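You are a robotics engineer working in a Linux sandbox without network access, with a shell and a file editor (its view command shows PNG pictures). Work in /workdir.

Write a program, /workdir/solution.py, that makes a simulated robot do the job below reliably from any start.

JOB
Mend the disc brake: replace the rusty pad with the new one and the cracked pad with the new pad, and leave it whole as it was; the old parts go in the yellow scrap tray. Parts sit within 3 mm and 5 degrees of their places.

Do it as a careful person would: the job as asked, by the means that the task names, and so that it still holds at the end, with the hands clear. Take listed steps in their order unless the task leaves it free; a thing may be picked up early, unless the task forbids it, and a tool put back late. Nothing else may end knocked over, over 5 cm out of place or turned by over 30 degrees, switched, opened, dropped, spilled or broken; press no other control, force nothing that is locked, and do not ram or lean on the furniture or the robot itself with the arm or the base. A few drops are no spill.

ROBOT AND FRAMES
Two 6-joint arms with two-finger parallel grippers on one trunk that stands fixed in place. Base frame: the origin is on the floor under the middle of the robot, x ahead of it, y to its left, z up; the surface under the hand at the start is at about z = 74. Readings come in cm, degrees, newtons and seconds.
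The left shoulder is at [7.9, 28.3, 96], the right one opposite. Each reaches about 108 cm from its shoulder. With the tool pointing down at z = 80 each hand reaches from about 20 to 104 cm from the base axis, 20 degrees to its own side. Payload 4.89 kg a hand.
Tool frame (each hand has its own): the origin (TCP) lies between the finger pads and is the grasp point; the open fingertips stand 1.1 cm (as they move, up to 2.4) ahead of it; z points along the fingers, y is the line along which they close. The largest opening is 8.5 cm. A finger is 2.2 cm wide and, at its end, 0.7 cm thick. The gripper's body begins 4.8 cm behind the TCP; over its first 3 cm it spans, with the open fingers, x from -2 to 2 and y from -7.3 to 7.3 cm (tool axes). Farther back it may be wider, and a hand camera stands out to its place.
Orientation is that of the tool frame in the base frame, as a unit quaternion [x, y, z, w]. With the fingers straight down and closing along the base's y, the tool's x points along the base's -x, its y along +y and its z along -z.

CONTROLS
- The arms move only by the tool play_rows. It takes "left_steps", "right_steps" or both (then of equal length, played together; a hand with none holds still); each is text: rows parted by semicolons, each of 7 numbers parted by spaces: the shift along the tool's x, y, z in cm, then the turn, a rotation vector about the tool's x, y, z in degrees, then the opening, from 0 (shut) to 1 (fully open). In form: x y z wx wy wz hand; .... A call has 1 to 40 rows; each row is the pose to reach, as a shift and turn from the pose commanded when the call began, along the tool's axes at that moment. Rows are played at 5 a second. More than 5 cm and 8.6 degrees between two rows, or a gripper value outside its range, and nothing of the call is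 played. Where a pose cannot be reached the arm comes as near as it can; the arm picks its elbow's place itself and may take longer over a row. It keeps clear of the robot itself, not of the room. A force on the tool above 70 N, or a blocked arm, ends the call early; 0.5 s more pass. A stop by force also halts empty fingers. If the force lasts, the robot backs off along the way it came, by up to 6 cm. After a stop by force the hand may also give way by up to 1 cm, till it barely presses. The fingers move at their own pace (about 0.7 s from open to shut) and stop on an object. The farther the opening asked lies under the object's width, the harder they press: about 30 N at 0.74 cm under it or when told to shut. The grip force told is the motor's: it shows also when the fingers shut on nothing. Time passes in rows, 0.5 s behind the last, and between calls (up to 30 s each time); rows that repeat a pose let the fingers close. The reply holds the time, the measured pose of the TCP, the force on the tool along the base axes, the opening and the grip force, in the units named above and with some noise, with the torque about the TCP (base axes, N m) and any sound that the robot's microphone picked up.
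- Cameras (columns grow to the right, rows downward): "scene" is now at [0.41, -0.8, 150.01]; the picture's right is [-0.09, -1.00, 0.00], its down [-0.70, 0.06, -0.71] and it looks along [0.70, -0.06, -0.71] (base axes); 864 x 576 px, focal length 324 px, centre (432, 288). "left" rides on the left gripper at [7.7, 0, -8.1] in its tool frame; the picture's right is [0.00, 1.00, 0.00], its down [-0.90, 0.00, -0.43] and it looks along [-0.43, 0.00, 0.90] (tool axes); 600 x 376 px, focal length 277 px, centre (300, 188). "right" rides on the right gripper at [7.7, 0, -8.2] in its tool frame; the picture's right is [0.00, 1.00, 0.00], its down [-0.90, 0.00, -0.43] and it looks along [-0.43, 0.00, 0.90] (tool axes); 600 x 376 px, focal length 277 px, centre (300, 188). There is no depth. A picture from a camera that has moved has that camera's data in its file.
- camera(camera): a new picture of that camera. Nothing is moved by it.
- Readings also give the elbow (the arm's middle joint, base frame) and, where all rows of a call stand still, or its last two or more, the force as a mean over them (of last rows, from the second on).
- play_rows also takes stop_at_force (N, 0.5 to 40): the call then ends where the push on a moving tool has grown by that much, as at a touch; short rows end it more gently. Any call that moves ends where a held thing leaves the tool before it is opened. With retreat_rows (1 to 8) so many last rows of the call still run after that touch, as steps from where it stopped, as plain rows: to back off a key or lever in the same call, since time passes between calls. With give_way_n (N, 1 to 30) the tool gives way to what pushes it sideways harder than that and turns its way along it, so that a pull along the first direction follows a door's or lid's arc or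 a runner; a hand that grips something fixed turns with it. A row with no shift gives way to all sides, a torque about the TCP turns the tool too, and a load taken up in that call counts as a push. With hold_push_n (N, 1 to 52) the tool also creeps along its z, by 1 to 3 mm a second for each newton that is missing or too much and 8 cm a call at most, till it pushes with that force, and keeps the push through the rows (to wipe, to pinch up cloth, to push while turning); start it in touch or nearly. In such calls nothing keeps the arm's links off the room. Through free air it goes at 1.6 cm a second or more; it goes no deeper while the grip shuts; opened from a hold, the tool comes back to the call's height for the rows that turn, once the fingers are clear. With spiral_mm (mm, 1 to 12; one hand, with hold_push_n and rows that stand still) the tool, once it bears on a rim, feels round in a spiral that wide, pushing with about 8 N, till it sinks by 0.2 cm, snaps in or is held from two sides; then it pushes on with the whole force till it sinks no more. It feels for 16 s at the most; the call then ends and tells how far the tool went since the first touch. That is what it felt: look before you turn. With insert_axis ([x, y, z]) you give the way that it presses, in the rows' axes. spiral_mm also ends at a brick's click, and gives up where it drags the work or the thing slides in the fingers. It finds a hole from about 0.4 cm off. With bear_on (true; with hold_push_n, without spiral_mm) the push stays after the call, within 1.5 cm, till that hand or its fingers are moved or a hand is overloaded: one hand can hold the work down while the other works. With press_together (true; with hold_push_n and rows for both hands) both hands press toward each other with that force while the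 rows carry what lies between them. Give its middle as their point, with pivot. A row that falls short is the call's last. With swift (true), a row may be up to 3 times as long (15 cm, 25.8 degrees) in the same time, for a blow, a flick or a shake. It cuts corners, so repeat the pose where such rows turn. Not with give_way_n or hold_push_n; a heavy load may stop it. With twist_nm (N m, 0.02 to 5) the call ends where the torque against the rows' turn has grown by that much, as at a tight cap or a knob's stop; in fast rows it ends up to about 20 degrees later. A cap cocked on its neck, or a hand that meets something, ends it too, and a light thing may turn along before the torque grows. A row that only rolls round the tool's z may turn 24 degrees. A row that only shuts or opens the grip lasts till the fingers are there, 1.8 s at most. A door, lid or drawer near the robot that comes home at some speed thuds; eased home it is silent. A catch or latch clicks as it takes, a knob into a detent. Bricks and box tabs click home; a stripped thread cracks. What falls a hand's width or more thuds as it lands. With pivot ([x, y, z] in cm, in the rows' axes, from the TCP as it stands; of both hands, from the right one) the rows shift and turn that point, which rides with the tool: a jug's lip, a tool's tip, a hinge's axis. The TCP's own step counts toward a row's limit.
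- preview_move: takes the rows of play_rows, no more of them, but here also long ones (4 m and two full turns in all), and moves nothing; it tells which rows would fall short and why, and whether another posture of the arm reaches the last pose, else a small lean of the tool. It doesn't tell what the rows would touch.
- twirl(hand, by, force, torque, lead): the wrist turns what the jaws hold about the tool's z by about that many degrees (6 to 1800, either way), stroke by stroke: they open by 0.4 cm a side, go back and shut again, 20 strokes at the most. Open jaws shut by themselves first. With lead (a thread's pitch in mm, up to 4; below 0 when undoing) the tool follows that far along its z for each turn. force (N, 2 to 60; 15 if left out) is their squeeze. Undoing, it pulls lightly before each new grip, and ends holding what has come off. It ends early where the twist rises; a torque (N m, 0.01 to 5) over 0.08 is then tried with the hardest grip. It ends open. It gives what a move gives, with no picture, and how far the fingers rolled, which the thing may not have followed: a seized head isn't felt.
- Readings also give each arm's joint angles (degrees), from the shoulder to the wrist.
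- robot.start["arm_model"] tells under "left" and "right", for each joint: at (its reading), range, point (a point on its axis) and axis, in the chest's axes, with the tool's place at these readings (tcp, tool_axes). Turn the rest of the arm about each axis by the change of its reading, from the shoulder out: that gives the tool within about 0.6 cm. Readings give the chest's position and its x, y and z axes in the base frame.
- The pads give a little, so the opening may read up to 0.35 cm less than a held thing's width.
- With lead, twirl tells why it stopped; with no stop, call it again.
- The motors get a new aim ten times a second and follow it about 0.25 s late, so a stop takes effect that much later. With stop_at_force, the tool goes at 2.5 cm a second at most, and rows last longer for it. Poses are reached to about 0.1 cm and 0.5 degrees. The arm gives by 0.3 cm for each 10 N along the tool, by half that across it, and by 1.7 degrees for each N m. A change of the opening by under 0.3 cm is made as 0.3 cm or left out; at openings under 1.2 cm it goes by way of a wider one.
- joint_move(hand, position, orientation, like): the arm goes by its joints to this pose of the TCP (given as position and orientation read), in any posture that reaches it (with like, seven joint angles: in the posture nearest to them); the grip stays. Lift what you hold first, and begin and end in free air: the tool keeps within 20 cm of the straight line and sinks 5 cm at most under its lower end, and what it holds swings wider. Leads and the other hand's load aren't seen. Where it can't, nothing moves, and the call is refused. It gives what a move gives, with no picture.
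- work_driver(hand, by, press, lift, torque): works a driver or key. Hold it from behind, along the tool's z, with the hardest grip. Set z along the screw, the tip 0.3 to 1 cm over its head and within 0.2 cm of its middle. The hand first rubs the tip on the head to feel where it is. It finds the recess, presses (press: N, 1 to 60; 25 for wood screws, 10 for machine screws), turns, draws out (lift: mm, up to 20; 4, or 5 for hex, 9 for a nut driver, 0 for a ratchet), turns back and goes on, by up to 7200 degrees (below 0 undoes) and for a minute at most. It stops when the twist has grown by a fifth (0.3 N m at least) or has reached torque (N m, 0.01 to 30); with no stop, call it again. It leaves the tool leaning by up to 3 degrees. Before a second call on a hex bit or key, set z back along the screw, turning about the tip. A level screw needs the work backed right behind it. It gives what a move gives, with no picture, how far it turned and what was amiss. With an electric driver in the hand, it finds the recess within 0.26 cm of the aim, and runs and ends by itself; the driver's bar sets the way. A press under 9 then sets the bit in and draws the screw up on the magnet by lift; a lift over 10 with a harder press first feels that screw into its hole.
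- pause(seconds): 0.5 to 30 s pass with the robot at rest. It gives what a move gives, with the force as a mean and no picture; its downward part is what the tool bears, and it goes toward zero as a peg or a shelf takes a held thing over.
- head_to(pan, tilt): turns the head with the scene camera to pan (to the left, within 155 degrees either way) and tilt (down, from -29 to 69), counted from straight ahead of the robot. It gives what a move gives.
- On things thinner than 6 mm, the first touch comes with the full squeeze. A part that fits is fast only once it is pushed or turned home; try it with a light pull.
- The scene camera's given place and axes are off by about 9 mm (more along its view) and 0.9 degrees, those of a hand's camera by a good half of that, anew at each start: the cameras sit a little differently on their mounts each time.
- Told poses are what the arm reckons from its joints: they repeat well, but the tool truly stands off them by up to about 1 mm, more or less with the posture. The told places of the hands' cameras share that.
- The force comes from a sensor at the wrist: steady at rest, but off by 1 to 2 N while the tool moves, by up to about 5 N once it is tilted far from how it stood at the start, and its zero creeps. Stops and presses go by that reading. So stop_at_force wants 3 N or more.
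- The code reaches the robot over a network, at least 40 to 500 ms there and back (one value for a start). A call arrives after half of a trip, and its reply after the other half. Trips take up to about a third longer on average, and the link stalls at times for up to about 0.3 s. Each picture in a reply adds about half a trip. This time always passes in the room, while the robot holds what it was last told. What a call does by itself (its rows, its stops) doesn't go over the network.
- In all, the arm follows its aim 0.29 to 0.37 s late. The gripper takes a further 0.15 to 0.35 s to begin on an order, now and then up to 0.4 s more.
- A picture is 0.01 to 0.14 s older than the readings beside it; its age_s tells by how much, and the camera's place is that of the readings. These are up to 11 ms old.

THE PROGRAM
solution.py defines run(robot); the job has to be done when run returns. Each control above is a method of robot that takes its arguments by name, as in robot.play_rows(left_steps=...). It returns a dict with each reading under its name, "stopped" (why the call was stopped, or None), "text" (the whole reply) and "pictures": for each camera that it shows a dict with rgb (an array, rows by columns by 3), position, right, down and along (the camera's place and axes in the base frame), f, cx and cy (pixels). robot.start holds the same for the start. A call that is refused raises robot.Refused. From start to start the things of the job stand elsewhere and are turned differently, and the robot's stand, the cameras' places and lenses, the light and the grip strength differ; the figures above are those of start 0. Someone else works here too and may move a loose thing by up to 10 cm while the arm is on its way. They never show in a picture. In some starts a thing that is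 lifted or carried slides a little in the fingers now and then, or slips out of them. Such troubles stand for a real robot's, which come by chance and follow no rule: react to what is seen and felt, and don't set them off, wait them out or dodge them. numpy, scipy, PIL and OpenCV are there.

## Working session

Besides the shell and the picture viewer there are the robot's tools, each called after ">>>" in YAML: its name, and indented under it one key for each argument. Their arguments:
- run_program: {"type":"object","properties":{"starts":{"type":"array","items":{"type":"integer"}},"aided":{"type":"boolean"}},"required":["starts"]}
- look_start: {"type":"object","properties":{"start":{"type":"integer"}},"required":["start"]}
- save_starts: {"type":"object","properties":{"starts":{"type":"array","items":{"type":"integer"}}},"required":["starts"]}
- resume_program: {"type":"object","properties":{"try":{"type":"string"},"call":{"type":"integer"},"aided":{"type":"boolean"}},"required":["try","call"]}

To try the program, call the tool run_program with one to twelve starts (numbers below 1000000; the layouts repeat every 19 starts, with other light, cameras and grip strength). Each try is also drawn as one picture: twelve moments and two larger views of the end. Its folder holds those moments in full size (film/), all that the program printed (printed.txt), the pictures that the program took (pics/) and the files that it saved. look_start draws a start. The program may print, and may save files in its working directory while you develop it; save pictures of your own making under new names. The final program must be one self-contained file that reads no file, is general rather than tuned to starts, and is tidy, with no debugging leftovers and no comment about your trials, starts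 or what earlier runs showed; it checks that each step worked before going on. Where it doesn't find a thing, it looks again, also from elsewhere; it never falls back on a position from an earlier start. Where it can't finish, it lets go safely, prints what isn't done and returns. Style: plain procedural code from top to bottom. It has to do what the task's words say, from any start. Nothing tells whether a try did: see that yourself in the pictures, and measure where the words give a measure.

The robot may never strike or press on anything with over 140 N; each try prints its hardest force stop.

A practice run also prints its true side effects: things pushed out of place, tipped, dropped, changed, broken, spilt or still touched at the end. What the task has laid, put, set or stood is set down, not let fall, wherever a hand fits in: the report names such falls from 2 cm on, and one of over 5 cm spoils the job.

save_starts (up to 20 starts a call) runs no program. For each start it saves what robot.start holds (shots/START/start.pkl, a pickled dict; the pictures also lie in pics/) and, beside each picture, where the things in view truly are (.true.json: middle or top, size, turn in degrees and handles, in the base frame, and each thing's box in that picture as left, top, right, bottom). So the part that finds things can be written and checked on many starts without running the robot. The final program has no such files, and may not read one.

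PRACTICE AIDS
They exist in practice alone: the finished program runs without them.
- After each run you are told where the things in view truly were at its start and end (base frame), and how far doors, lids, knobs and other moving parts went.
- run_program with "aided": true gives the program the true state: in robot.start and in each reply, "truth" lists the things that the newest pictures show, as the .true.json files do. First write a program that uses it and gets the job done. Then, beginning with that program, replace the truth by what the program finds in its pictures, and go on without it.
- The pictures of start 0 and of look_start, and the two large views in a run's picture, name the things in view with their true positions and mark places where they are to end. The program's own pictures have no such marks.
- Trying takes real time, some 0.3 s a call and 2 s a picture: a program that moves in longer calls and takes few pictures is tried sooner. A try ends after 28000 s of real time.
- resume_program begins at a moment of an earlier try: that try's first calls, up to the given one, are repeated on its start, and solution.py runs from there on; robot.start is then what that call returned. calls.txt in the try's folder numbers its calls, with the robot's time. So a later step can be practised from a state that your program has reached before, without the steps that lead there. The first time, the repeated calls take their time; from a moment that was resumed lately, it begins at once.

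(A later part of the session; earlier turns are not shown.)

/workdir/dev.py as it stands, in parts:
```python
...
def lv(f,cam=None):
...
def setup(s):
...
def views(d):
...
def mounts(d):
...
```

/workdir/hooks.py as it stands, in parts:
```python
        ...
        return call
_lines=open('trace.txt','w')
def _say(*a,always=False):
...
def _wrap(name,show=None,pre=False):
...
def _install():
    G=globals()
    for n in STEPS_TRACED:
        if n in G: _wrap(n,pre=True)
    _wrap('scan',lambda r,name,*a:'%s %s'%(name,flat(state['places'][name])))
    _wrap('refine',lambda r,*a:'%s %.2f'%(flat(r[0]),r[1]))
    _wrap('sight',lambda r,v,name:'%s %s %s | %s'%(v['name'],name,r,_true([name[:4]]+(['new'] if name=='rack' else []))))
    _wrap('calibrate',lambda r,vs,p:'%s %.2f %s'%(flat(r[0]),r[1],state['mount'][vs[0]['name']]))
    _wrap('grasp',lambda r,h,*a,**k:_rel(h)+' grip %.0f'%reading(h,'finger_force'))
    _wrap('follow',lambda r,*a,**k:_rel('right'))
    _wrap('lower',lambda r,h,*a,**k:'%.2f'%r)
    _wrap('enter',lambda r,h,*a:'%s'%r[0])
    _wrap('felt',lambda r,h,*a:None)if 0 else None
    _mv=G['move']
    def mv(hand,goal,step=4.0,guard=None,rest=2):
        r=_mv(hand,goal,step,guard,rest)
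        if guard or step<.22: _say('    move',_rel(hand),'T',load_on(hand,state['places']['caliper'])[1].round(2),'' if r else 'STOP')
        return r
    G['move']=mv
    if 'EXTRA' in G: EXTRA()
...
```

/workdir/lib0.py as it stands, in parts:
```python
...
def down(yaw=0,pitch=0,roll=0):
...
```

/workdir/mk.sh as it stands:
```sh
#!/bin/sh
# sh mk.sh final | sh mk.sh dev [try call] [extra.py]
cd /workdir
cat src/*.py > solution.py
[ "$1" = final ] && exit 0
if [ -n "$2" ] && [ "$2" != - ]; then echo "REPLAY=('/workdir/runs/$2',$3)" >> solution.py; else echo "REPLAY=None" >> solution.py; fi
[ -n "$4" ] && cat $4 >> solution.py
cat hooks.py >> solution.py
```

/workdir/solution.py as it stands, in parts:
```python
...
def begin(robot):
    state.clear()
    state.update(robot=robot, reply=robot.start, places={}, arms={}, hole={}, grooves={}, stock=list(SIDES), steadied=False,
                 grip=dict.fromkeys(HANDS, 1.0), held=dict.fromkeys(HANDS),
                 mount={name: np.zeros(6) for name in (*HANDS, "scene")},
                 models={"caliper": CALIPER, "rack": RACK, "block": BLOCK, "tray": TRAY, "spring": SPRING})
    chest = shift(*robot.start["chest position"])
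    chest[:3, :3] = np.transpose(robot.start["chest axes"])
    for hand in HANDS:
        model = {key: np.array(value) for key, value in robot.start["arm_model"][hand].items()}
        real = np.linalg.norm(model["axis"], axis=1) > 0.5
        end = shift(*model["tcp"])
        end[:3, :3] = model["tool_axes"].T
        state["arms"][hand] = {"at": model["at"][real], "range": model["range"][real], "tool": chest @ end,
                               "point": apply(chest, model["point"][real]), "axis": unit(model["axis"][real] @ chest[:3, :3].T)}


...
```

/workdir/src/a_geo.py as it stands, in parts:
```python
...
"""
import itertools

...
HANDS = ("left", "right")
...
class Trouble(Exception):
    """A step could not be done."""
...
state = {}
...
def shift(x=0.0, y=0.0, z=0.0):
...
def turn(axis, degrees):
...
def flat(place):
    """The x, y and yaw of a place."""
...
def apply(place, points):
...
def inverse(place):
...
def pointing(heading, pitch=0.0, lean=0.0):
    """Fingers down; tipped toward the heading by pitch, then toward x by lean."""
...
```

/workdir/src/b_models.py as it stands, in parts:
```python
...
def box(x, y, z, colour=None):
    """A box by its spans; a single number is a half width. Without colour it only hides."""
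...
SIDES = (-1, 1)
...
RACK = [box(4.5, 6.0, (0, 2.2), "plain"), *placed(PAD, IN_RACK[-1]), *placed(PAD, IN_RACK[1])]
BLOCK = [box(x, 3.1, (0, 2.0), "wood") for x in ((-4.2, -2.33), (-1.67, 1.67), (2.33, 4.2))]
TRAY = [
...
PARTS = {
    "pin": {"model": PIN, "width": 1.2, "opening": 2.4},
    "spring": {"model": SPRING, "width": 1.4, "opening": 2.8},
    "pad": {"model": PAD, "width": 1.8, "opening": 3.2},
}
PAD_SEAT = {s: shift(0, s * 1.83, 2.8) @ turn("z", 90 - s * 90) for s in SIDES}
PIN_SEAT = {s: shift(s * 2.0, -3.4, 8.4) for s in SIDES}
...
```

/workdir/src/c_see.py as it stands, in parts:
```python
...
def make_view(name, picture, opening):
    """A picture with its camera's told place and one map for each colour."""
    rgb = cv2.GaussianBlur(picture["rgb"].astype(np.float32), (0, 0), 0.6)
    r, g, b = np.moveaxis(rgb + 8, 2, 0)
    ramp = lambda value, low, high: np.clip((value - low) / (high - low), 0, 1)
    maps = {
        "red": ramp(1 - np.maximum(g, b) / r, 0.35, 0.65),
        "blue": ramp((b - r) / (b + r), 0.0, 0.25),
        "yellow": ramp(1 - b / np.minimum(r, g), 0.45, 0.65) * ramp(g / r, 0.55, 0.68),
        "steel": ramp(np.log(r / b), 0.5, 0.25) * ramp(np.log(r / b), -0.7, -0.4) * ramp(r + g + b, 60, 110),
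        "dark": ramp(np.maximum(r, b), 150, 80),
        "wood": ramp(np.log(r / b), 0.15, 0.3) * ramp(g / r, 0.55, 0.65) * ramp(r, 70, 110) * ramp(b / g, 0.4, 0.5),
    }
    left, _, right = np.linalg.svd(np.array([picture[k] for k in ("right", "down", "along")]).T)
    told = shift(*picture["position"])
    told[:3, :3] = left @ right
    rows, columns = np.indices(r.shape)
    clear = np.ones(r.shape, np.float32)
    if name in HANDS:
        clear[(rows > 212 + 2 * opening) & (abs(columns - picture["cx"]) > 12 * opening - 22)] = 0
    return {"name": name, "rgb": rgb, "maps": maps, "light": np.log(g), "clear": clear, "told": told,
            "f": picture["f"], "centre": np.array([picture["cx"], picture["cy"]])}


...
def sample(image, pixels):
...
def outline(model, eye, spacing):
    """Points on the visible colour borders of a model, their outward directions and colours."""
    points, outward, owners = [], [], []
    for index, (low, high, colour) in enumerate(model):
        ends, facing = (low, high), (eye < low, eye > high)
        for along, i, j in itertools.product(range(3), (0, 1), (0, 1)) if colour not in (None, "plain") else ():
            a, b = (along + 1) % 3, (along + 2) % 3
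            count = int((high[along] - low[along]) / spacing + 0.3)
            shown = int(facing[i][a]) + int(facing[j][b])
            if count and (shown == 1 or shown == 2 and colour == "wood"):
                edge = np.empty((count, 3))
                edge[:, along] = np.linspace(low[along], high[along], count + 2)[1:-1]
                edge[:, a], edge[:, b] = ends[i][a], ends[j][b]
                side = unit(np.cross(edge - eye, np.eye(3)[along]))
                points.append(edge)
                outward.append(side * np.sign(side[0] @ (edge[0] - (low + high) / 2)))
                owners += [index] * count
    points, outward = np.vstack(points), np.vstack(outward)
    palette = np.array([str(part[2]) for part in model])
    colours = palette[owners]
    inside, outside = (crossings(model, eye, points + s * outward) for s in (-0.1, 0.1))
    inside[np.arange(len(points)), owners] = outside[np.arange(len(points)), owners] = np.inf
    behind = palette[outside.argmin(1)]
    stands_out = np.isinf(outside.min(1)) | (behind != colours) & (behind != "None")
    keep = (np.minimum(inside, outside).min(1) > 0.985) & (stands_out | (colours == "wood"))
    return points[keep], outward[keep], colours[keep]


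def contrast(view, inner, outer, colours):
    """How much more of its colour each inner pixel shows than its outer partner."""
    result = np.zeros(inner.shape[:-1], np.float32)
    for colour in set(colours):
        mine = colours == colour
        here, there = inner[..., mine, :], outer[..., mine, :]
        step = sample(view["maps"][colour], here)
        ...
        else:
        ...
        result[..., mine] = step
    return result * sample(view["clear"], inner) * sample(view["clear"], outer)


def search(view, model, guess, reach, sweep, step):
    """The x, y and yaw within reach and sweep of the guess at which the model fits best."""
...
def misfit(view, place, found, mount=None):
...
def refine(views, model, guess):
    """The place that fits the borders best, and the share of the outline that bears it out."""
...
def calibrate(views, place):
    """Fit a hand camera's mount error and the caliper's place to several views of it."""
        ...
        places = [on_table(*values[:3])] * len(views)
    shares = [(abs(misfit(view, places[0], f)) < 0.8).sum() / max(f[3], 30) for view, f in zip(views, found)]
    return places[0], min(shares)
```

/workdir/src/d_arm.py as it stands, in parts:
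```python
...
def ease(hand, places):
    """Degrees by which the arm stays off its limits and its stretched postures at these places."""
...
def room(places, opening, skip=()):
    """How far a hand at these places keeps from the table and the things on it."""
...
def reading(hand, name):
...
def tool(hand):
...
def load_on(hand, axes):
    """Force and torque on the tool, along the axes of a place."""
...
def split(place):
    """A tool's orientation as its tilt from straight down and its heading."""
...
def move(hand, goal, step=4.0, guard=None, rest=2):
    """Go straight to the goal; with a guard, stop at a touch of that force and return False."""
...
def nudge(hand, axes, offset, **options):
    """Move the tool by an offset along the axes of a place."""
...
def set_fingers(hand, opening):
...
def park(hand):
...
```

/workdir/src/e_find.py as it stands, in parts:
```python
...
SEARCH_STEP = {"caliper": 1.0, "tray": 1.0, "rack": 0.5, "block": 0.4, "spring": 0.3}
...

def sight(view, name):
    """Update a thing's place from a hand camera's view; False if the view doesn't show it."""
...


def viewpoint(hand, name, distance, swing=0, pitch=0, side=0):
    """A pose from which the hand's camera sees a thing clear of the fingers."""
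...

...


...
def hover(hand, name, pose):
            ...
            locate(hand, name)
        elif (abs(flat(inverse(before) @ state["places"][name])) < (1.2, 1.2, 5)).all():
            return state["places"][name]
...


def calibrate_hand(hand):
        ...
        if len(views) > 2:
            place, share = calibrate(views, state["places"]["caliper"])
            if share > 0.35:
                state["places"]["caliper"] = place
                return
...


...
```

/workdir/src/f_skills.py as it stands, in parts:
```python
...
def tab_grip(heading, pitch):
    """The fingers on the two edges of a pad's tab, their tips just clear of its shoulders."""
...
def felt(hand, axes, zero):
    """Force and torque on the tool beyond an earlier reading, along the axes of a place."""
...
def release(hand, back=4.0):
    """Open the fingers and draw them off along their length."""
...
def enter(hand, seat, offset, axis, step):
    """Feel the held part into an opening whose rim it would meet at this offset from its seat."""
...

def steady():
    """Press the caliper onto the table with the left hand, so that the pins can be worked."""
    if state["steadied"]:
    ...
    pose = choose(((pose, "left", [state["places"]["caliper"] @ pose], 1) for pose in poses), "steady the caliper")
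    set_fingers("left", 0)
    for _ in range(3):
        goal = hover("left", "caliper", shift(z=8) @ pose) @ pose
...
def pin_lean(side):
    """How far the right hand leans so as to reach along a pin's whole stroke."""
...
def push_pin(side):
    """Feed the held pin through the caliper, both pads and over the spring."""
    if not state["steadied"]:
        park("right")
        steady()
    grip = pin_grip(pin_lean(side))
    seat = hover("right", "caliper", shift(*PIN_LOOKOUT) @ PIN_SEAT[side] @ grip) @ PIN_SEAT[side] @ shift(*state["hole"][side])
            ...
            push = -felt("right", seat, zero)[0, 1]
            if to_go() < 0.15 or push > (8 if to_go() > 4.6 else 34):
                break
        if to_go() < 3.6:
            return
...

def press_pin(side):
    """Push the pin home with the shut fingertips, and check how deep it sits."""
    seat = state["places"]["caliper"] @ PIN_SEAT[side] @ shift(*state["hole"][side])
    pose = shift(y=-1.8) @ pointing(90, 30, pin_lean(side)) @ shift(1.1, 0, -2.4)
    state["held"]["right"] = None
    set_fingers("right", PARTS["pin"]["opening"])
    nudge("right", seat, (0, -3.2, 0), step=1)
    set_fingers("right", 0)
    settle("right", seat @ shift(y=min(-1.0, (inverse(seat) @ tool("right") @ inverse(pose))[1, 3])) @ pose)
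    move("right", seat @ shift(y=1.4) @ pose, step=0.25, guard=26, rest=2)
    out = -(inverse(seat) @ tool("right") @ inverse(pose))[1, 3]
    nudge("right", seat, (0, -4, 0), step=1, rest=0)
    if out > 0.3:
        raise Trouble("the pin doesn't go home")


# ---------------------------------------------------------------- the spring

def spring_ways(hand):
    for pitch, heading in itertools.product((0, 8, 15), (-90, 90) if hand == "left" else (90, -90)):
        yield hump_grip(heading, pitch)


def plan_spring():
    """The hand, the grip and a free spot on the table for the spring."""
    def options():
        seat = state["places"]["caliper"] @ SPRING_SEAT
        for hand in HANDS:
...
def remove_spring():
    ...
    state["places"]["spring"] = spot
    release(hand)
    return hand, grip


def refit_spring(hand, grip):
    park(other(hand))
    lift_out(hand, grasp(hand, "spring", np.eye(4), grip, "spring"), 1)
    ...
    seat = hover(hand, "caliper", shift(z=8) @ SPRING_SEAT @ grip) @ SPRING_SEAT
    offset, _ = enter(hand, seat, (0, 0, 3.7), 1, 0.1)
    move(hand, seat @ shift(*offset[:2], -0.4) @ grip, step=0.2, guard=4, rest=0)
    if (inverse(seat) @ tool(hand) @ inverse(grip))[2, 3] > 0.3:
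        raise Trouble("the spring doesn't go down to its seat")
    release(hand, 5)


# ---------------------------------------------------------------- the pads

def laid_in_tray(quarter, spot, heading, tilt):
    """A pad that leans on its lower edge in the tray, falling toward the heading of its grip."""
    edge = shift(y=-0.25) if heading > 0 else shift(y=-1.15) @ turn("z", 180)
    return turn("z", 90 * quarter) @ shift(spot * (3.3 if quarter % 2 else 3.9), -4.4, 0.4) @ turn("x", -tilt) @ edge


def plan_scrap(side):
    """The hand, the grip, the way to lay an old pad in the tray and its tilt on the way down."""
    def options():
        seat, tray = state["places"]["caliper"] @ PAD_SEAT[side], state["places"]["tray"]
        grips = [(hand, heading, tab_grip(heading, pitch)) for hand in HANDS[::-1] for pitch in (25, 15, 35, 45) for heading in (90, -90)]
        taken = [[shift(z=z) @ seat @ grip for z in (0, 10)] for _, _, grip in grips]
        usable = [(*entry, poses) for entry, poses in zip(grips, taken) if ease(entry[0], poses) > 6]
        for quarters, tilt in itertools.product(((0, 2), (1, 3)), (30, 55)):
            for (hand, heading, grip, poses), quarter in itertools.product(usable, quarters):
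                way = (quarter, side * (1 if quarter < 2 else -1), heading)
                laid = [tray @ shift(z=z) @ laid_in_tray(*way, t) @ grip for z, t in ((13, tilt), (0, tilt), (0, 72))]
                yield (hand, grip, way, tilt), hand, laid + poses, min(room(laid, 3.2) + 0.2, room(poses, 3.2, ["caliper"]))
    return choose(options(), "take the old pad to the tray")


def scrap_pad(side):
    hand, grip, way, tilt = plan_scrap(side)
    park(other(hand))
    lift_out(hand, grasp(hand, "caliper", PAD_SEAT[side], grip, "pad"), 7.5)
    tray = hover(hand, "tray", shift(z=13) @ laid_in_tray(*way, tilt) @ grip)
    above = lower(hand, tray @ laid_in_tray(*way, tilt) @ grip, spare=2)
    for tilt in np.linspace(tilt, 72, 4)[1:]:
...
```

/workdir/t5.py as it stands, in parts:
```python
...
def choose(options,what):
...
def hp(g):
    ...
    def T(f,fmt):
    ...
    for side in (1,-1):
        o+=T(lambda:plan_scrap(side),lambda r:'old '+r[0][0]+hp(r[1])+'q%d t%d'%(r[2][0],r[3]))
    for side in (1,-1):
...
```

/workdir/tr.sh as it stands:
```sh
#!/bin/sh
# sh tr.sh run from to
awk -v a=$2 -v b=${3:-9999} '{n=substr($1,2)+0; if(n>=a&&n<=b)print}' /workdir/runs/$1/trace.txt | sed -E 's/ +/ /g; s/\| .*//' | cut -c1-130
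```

View /workdir/v/a.png

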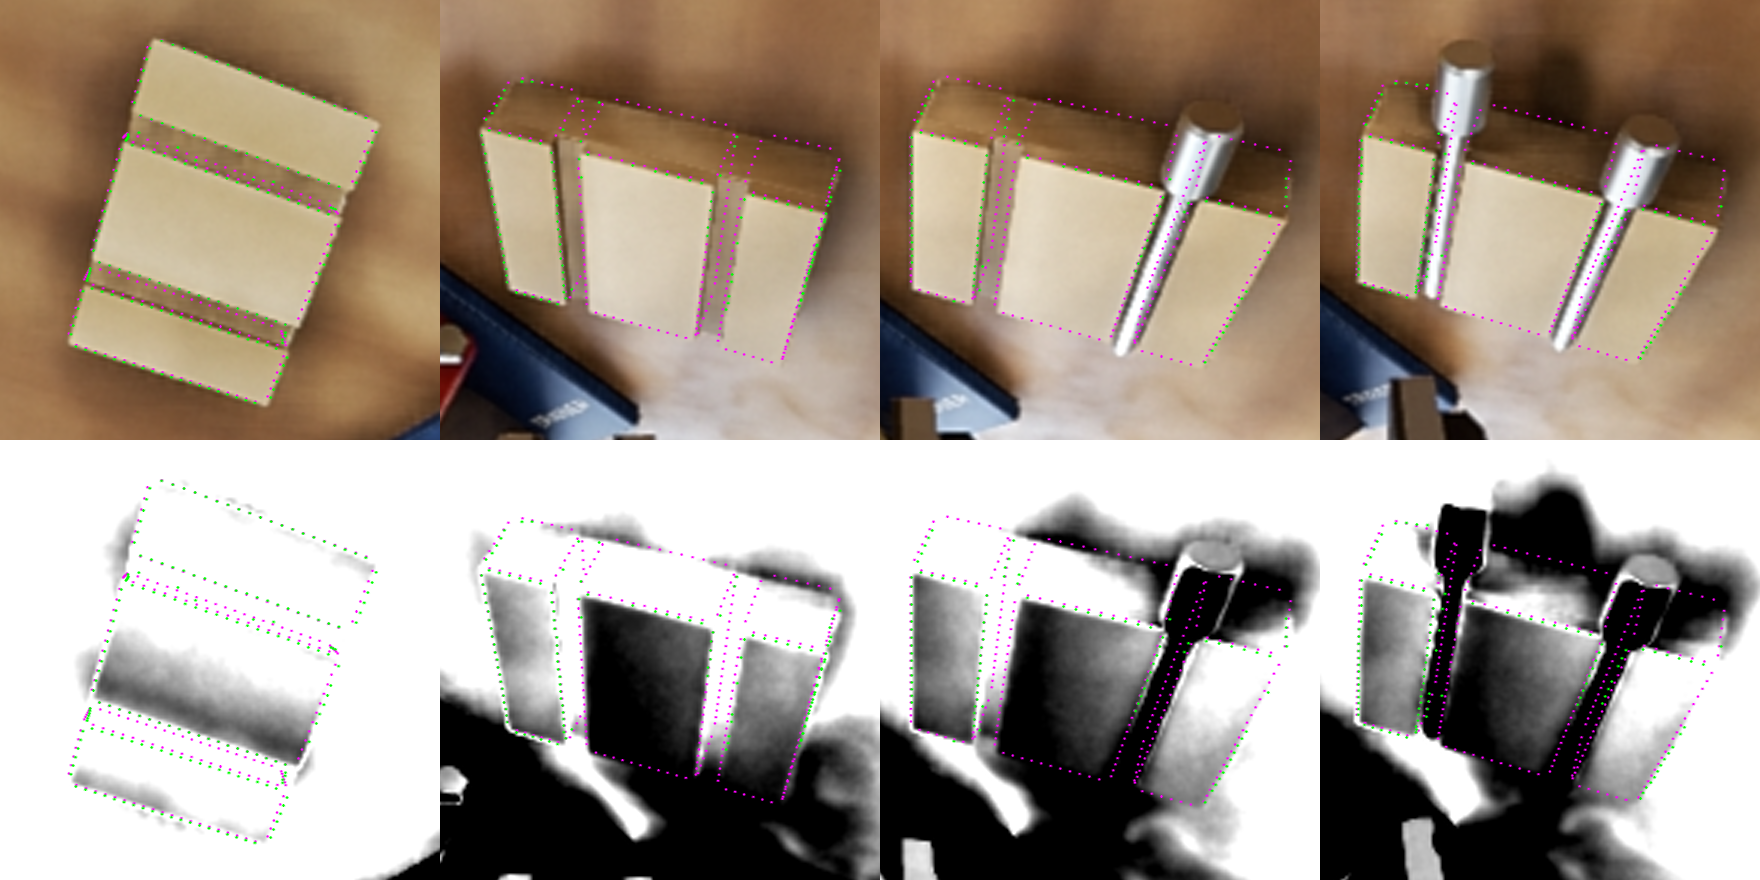

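```bash
cd /workdir && python - <<'EOF'
p='src/b_models.py'; s=open(p).read()
s=s.replace('''BLOCK = [box(x, 3.1, (0, 2.0), "wood") for x in ((-4.2, -2.33), (-1.67, 1.67), (2.33, 4.2))]''','''BLOCK = [box(4.2, 3.1, (0, 1.6), "plain"),
         *[box(x, 3.1, (1.99, 2.0), "bright") for x in ((-4.2, -2.33), (-1.67, 1.67), (2.33, 4.2))]]''')
open(p,'w').write(s)
p='src/c_see.py'; s=open(p).read()
a=s.index('        "wood": ramp('); b=s.index('    }\n    left, _, right')
s=s[:a]+'        "bright": 3 * np.log(g),\n'+s[b:]
s=s.replace(' "light": np.log(g),','')
s=s.replace('''            shown = int(facing[i][a]) + int(facing[j][b])
            if count and (shown == 1 or shown == 2 and colour == "wood"):''','''            if count and facing[i][a] != facing[j][b]:''')
s=s.replace(' & (stands_out | (colours == "wood"))',' & stands_out')
a=s.index('        here, there = inner[..., mine'); b=s.index('    return result * sample')
s=s[:a]+'''        here, there = (sample(view["maps"][colour], pixels[..., mine, :]) for pixels in (inner, outer))
        result[..., mine] = np.clip(here - there, -1, 1)
'''+s[b:]
s=s.replace('''    shares = [(abs(misfit(view, places[0], f)) < 0.8).sum() / max(f[3], 30) for view, f in zip(views, found)]
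    return places[0], min(shares)
''','''    return places[0]
''')
open(p,'w').write(s)
p='src/e_find.py'; s=open(p).read()
a=s.index('def sight('); b=s.index('def viewpoint')
s=s[:a]+'''def best_fit(view, name, near):
    """The place near another at which a hand camera's view shows a thing, or None."""
    model = state["models"][name]
    guesses = [search(view, model, flat(near), *window)[0] for window in ((0.8, 2, 0.25), (11, 25, SEARCH_STEP[name]))]
    place, share = max((refine([view], model, guess) for guess in guesses), key=lambda fit: fit[1])
    return place if share > 0.3 else None


def agree(place, other_place, distance, degrees):
    return place is not None and (abs(flat(inverse(other_place) @ place)) < (distance, distance, degrees)).all()


def sight(view, name):
    """Update a thing's place from a view; False if the view doesn't show it."""
    place = best_fit(view, name, state["places"][name])
    if place is not None:
        state["places"][name] = place
    return place is not None


'''+s[b:]
s=s.replace('''(abs(flat(inverse(before) @ state["places"][name])) < (1.2, 1.2, 5)).all()''','''agree(state["places"][name], before, 1.2, 5)''')
s=s.replace('''            place, share = calibrate(views, state["places"]["caliper"])
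            if share > 0.35:
''','''            place = calibrate(views, state["places"]["caliper"])
            fits = [fit for fit in (best_fit(view, "caliper", place) for view in views) if fit is not None]
            if len(fits) >= max(3, len(views) - 1) and all(agree(fit, place, 0.6, 3) for fit in fits):
''')
open(p,'w').write(s)

p='src/f_skills.py'; s=open(p).read()
s=s.replace('''    set_fingers("left", 0)
    for _ in range(3):''','''    park("right")
    set_fingers("left", 0)
    for _ in range(3):''')
s=s.replace('''    if not state["steadied"]:
        park("right")
        steady()
    grip = pin_grip''','''    steady()
    grip = pin_grip''')
s=s.replace('''push > (8 if to_go() > 4.6 else 34):''','''push > (8 if to_go() > 4.6 else 0.5 * reading("right", "finger_force")):''')
s=s.replace("if to_go() < 3.6:","if to_go() < 3.8:")
a=s.index('def press_pin'); b=s.index('# ---------------------------------------------------------------- the spring')
s=s[:a]+'''def press_pin(side):
    """Push the pin home with the shut fingertips, and check how deep it sits."""
    seat = state["places"]["caliper"] @ PIN_SEAT[side] @ shift(*state["hole"][side])
    pose = shift(y=-1.8) @ pointing(90, 30, pin_lean(side)) @ shift(1.1, 0, -2.4)
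    out = lambda: -(inverse(seat) @ tool("right") @ inverse(pose))[1, 3]
    state["held"]["right"] = None
    set_fingers("right", PARTS["pin"]["opening"])
    move("right", seat @ shift(y=-out() - 3.6) @ pose, step=1)
    set_fingers("right", 0)
    if reading("right", "opening") > 0.4:
        set_fingers("right", PARTS["pin"]["opening"])
        nudge("right", seat, (0, -2, 0), step=1)
        set_fingers("right", 0)
    zero = load_on("right", np.eye(4))
    move("right", seat @ pose, step=0.4, guard=4)
    for _ in range(20):
        push = -felt("right", seat, zero)[0, 1]
        if push > (22 if out() < 0.15 else 40) or out() < -0.6:
            break
        nudge("right", seat, (0, 0.35, 0), step=0.2, rest=3)
    left_out = out()
    nudge("right", seat, (0, -4, 0), step=1, rest=0)
    if abs(left_out) > 0.6 or left_out > 0.25:
        raise Trouble("the pin doesn't go home")


'''+s[b:]
a=s.index('    offset, _ = enter(hand, seat, (0, 0, 3.7)'); b=s.index('# ---------------------------------------------------------------- the pads')
s=s[:a]+'''    offset, _ = enter(hand, seat, (0, 0, 3.7), 1, 0.1)
    for side, yaw in ((1, 0), (-1, 0), (1, 1.5), (1, -1.5), (-1, 1.5), (-1, -1.5)):
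        between = seat @ shift(*offset[:2], 2.3) @ turn("z", yaw)
        for y in (0, -0.22 * side, 0.22 * side):
            move(hand, between @ shift(y=y) @ grip, step=0.3)
        move(hand, between @ shift(0, 0.1 * side, -2.7) @ grip, step=0.2, guard=5, rest=0)
        if (inverse(seat) @ tool(hand) @ inverse(grip))[2, 3] < 0.3:
            release(hand, 5)
            return
    raise Trouble("the spring doesn't go down to its seat")


'''+s[b:]
a=s.index('def plan_scrap'); b=s.index('def scrap_pad')
s=s[:a]+'''def plan_scrap(side):
    """The hand, the grip, the way to lay an old pad in the tray and its tilt on the way down."""
    def options(spots):
        seat, tray = state["places"]["caliper"] @ PAD_SEAT[side], state["places"]["tray"]
        grips = [(hand, heading, tab_grip(heading, pitch))
                 for hand in HANDS[::-1] for pitch in (25, 15, 35, 45) for heading in (90, -90)]
        taken = [[shift(z=z) @ seat @ grip for z in (0, 10)] for _, _, grip in grips]
        usable = [(*entry, poses) for entry, poses in zip(grips, taken) if ease(entry[0], poses) > 6]
        for tilt, (hand, heading, grip, poses), (quarter, spot) in itertools.product((30, 55, 68), usable, spots):
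            way = (quarter, spot, heading)
            laid = [tray @ shift(z=z) @ laid_in_tray(*way, t) @ grip for z, t in ((13, tilt), (0, tilt), (0, 72))]
            yield (hand, grip, way, tilt), hand, laid + poses, min(room(laid, 3.2) + 0.2, room(poses, 3.2, ["caliper"]))
    anywhere = list(itertools.product((0, 2, 1, 3), SIDES))
    if state["scrapped"]:
        quarter, spot, _ = state["scrapped"][0]
        with contextlib.suppress(Trouble):
            return choose(options([(quarter, -spot), ((quarter + 2) % 4, spot)]), "lay the pads side by side")
    return choose(options(anywhere), "take the old pad to the tray")


'''+s[b:]
s=s.replace('''            break
    release(hand)


def plan_new_pad''','''            break
    release(hand)
    state["scrapped"].append(way)


def plan_new_pad''')
open(p,'w').write(s)
p='src/a_geo.py'; s=open(p).read()
s=s.replace("import itertools","import contextlib\nimport itertools")
open(p,'w').write(s)
p='src/g_run.py'; s=open(p).read()
s=s.replace("grooves={},","grooves={}, scrapped=[],")
open(p,'w').write(s)

p='hooks.py'; s=open(p).read()
s=s.replace('''    _wrap('calibrate',lambda r,vs,p:'%s %.2f %s'%(flat(r[0]),r[1],state['mount'][vs[0]['name']]))''','''    _wrap('calibrate',lambda r,vs,p:'%s 0 %s'%(flat(r),state['mount'][vs[0]['name']]))
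    _lk=G['look']
    def lk(name):
        v=_lk(name); h=state['held'].get(name); T=state['robot'].truth or []
        if h:
            P=inverse(tool(name)@h['at']); mid={'pin':(0,2.55,0),'pad':(0,-.45,4.3),'spring':(0,0,1.6)}[h['kind']]
            for x in T:
                if 'centre' in x and x['name'].endswith(h['kind']) and np.linalg.norm(apply(P,x['centre'])-mid)<4:
                    d=apply(P,x['centre'])-mid; _say('  inhand',x['name'],d.round(2),x['yaw'],x['tilt'],always=np.linalg.norm(d)>.35)
        for x in T:
            if x['name'] in ('red brake caliper','yellow scrap tray') and 'centre' in x:
                o=_seen.get(x['name']); _seen[x['name']]=np.array(x['centre'])
                if o is not None and np.linalg.norm(o-x['centre'])>.8: _say('MOVED',x['name'],o,x['centre'],always=True)
        return v
    G['look']=lk''').replace("_lines=open","_seen={}\n_lines=open")
open(p,'w').write(s)
p='t5.py'; s=open(p).read()
s=s.replace("        o+=T(lambda:plan_scrap(side),lambda r:'old '+r[0][0]+hp(r[1])+'q%d t%d'%(r[2][0],r[3]))","        o+=T(lambda:plan_scrap(side),lambda r:state['scrapped'].append(r[2]) or 'old '+r[0][0]+hp(r[1])+'q%d s%d t%d'%(*r[2][:2],r[3]))")
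open(p,'w').write(s)
EOF
python t5.py | sed -E 's/ v6 v6.*spr [^ ]+ [^ ]+ [^ ]+ [^ ]+//; s/ new .*\) / /'
cat > t6.py <<'EOF'
from dev import *
import sys
o=''
for s in range(19):
    L=setup(s); v=lv('shots/%d/start.pkl'%s,'scene'); rk=np.r_[L['rack'],0]
    c,sc=search(v,BLOCK,(*np.add(L['cal'][:2],(-6,-14)),0),16,10,.52); o+=' %d %s %.2f;'%(s,(c-rk-[-10.5,-31,0]).round(1),sc)
print(o)
for d in ('020_start0','021_start1','021_start4','021_start8'):
    s=int(d.split('start')[1]); V=views(d); setup(s); mounts(d); B=state['places']['block']
    for i in [int(x.split()[0][1:]) for x in open('runs/%s/trace.txt'%d) if 'sight right block' in x]:
        r=[refine([V[i]],BLOCK,search(V[i],BLOCK,flat(B)+[.3,.4,1],*w)[0]) for w in ((0.8, 2, 0.25), (11, 25, .4))]
        print(d,i,*['%s %.2f'%(flat(p)-flat(B),sh) for p,sh in r])
EOF
python t6.py
```

```text
0 r+90/25q0 s-1 t30(e34 g1.4 n1) old r-90/25q0 s1 t30(e44 g2.2 n1) 0.8s
1 l-90/25q1 s-1 t55(e32 g1.1 n45) old l+90/35q1 s1 t55(e29 g0.7 n13) 2.6s
2 r+90/35q0 s-1 t30(e41 g1.8 n9) old r-90/25q0 s1 t55(e33 g2.2 n25) 1.9s
3 r+90/25q0 s-1 t30(e43 g1.4 n1) old r+90/25q0 s1 t30(e38 g1.4 n1) 0.5s
4 r+90/25q0 s-1 t30(e37 g1.4 n1) old r-90/25q0 s1 t30(e41 g2.2 n1) 1.0s
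5 r+90/35q0 s-1 t30(e28 g1.8 n25) old l+90/15q0 s1 t55(e34 g0.7 n35) 2.6s
6 r+90/35q0 s-1 t30(e41 g1.8 n9) old r-90/25q2 s-1 t30(e29 g2.2 n2) 1.1s
7 r+90/45q0 s-1 t30(e32 g2.1 n9) old l+90/25q0 s1 t55(e40 g1.4 n23) 2.1s
8 r+90/25q0 s-1 t30(e46 g1.4 n1) old r-90/25q2 s-1 t30(e42 g2.2 n2) 1.2s
9 r+90/35q0 s-1 t30(e41 g1.8 n9) old r-90/25q0 s1 t30(e40 g2.2 n1) 1.6s
10 r+90/25q2 s-1 t30(e42 g1.4 n3) old r-90/25q2 s1 t30(e43 g2.2 n1) 0.7s
11 l-90/25q0 s-1 t55(e36 g2.2 n65) old l+90/25q0 s1 t68(e32 g1.4 n35) 3.6s
12 r+90/25q2 s-1 t30(e43 g1.4 n3) old r-90/25q2 s1 t30(e43 g2.2 n1) 1.0s
13 r+90/25q0 s-1 t30(e42 g1.4 n1) old r-90/25q2 s-1 t30(e43 g2.2 n2) 0.6s
14 r+90/25q0 s-1 t30(e34 g1.4 n1) old r-90/25q2 s-1 t30(e42 g2.2 n2) 0.8s
15 l-90/25q0 s-1 t55(e28 g2.2 n49) old l+90/15q0 s1 t68(e26 g0.7 n36) 3.9s
16 r+90/35q0 s-1 t30(e32 g1.8 n9) old r-90/25q0 s1 t30(e28 g2.2 n1) 1.4s
17 r+90/35q0 s-1 t30(e32 g1.8 n9) old r-90/25q0 s1 t30(e28 g2.2 n1) 1.5s
18 r+90/35q2 s-1 t30(e31 g1.8 n11) old r-90/35q2 s1 t30(e36 g2.3 n5) 1.2s
 0 [0.3 1.  0. ] 0.83; 1 [ 0.9 -0.6  0. ] 0.88; 2 [ 0.2 -0.9  0. ] 0.90; 3 [-2.3  0.8 -3.7] 0.84; 4 [ 3.8 -0.3  0. ] 0.77; 5 [-0.9  1.7  0. ] 0.92; 6 [ 0.6 -0.   0. ] 0.75; 7 [-0.1  1.9  0. ] 0.84; 8 [ 1.6 -0.7  0. ] 0.86; 9 [-1.7  1.3  0. ] 0.78; 10 [4.6 0.6 0. ] 0.88; 11 [2.6 0.  0. ] 0.79; 12 [2.1 0.  0. ] 0.75; 13 [-0.9  1.1  0. ] 0.83; 14 [2.3 0.8 0. ] 0.72; 15 [-1.1  0.6  0. ] 0.88; 16 [ 1.2 -0.5  0. ] 0.99; 17 [1.6 3.  0. ] 0.84; 18 [-0.9  0.7  0. ] 0.92;
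020_start0 39 [ 0.04 -0.01  0.14] 0.89 [ 0.04 -0.01  0.14] 0.89
020_start0 77 [0.05 0.03 0.1 ] 0.81 [0.05 0.03 0.1 ] 0.82
020_start0 111 [-0.    0.03  0.17] 0.81 [-0.    0.03  0.18] 0.81
020_start0 292 [ 0.02 -0.01  0.18] 0.73 [ 0.02 -0.01  0.17] 0.73
020_start0 339 [0.04 0.04 0.14] 0.83 [0.04 0.04 0.14] 0.83
021_start1 39 [ 0.01 -0.04 -0.11] 0.67 [ 0.01 -0.04 -0.12] 0.67
021_start1 74 [ 0.   -0.07  0.01] 0.92 [ 0.   -0.07  0.01] 0.92
021_start1 106 [-0.05 -0.03 -0.02] 0.64 [-0.05 -0.03 -0.03] 0.64
021_start4 39 [-0.02 -0.    0.03] 0.69 [-0.02 -0.    0.05] 0.70
021_start4 77 [ 0.12 -0.01  0.15] 0.74 [ 0.12 -0.    0.15] 0.74
021_start8 39 [ 0.02  0.08 -0.08] 0.84 [ 0.02  0.08 -0.07] 0.84
021_start8 73 [-0.01  0.1  -0.24] 0.80 [-0.01  0.1  -0.24] 0.80
021_start8 104 [-0.04  0.09 -0.2 ] 0.70 [-0.04  0.09 -0.19] 0.70
021_start8 235 [-0.04  0.11 -0.17] 0.66 [-0.04  0.11 -0.18] 0.66
```

```bash
cd /workdir && sh mk.sh dev
```

```text
(no output)
```

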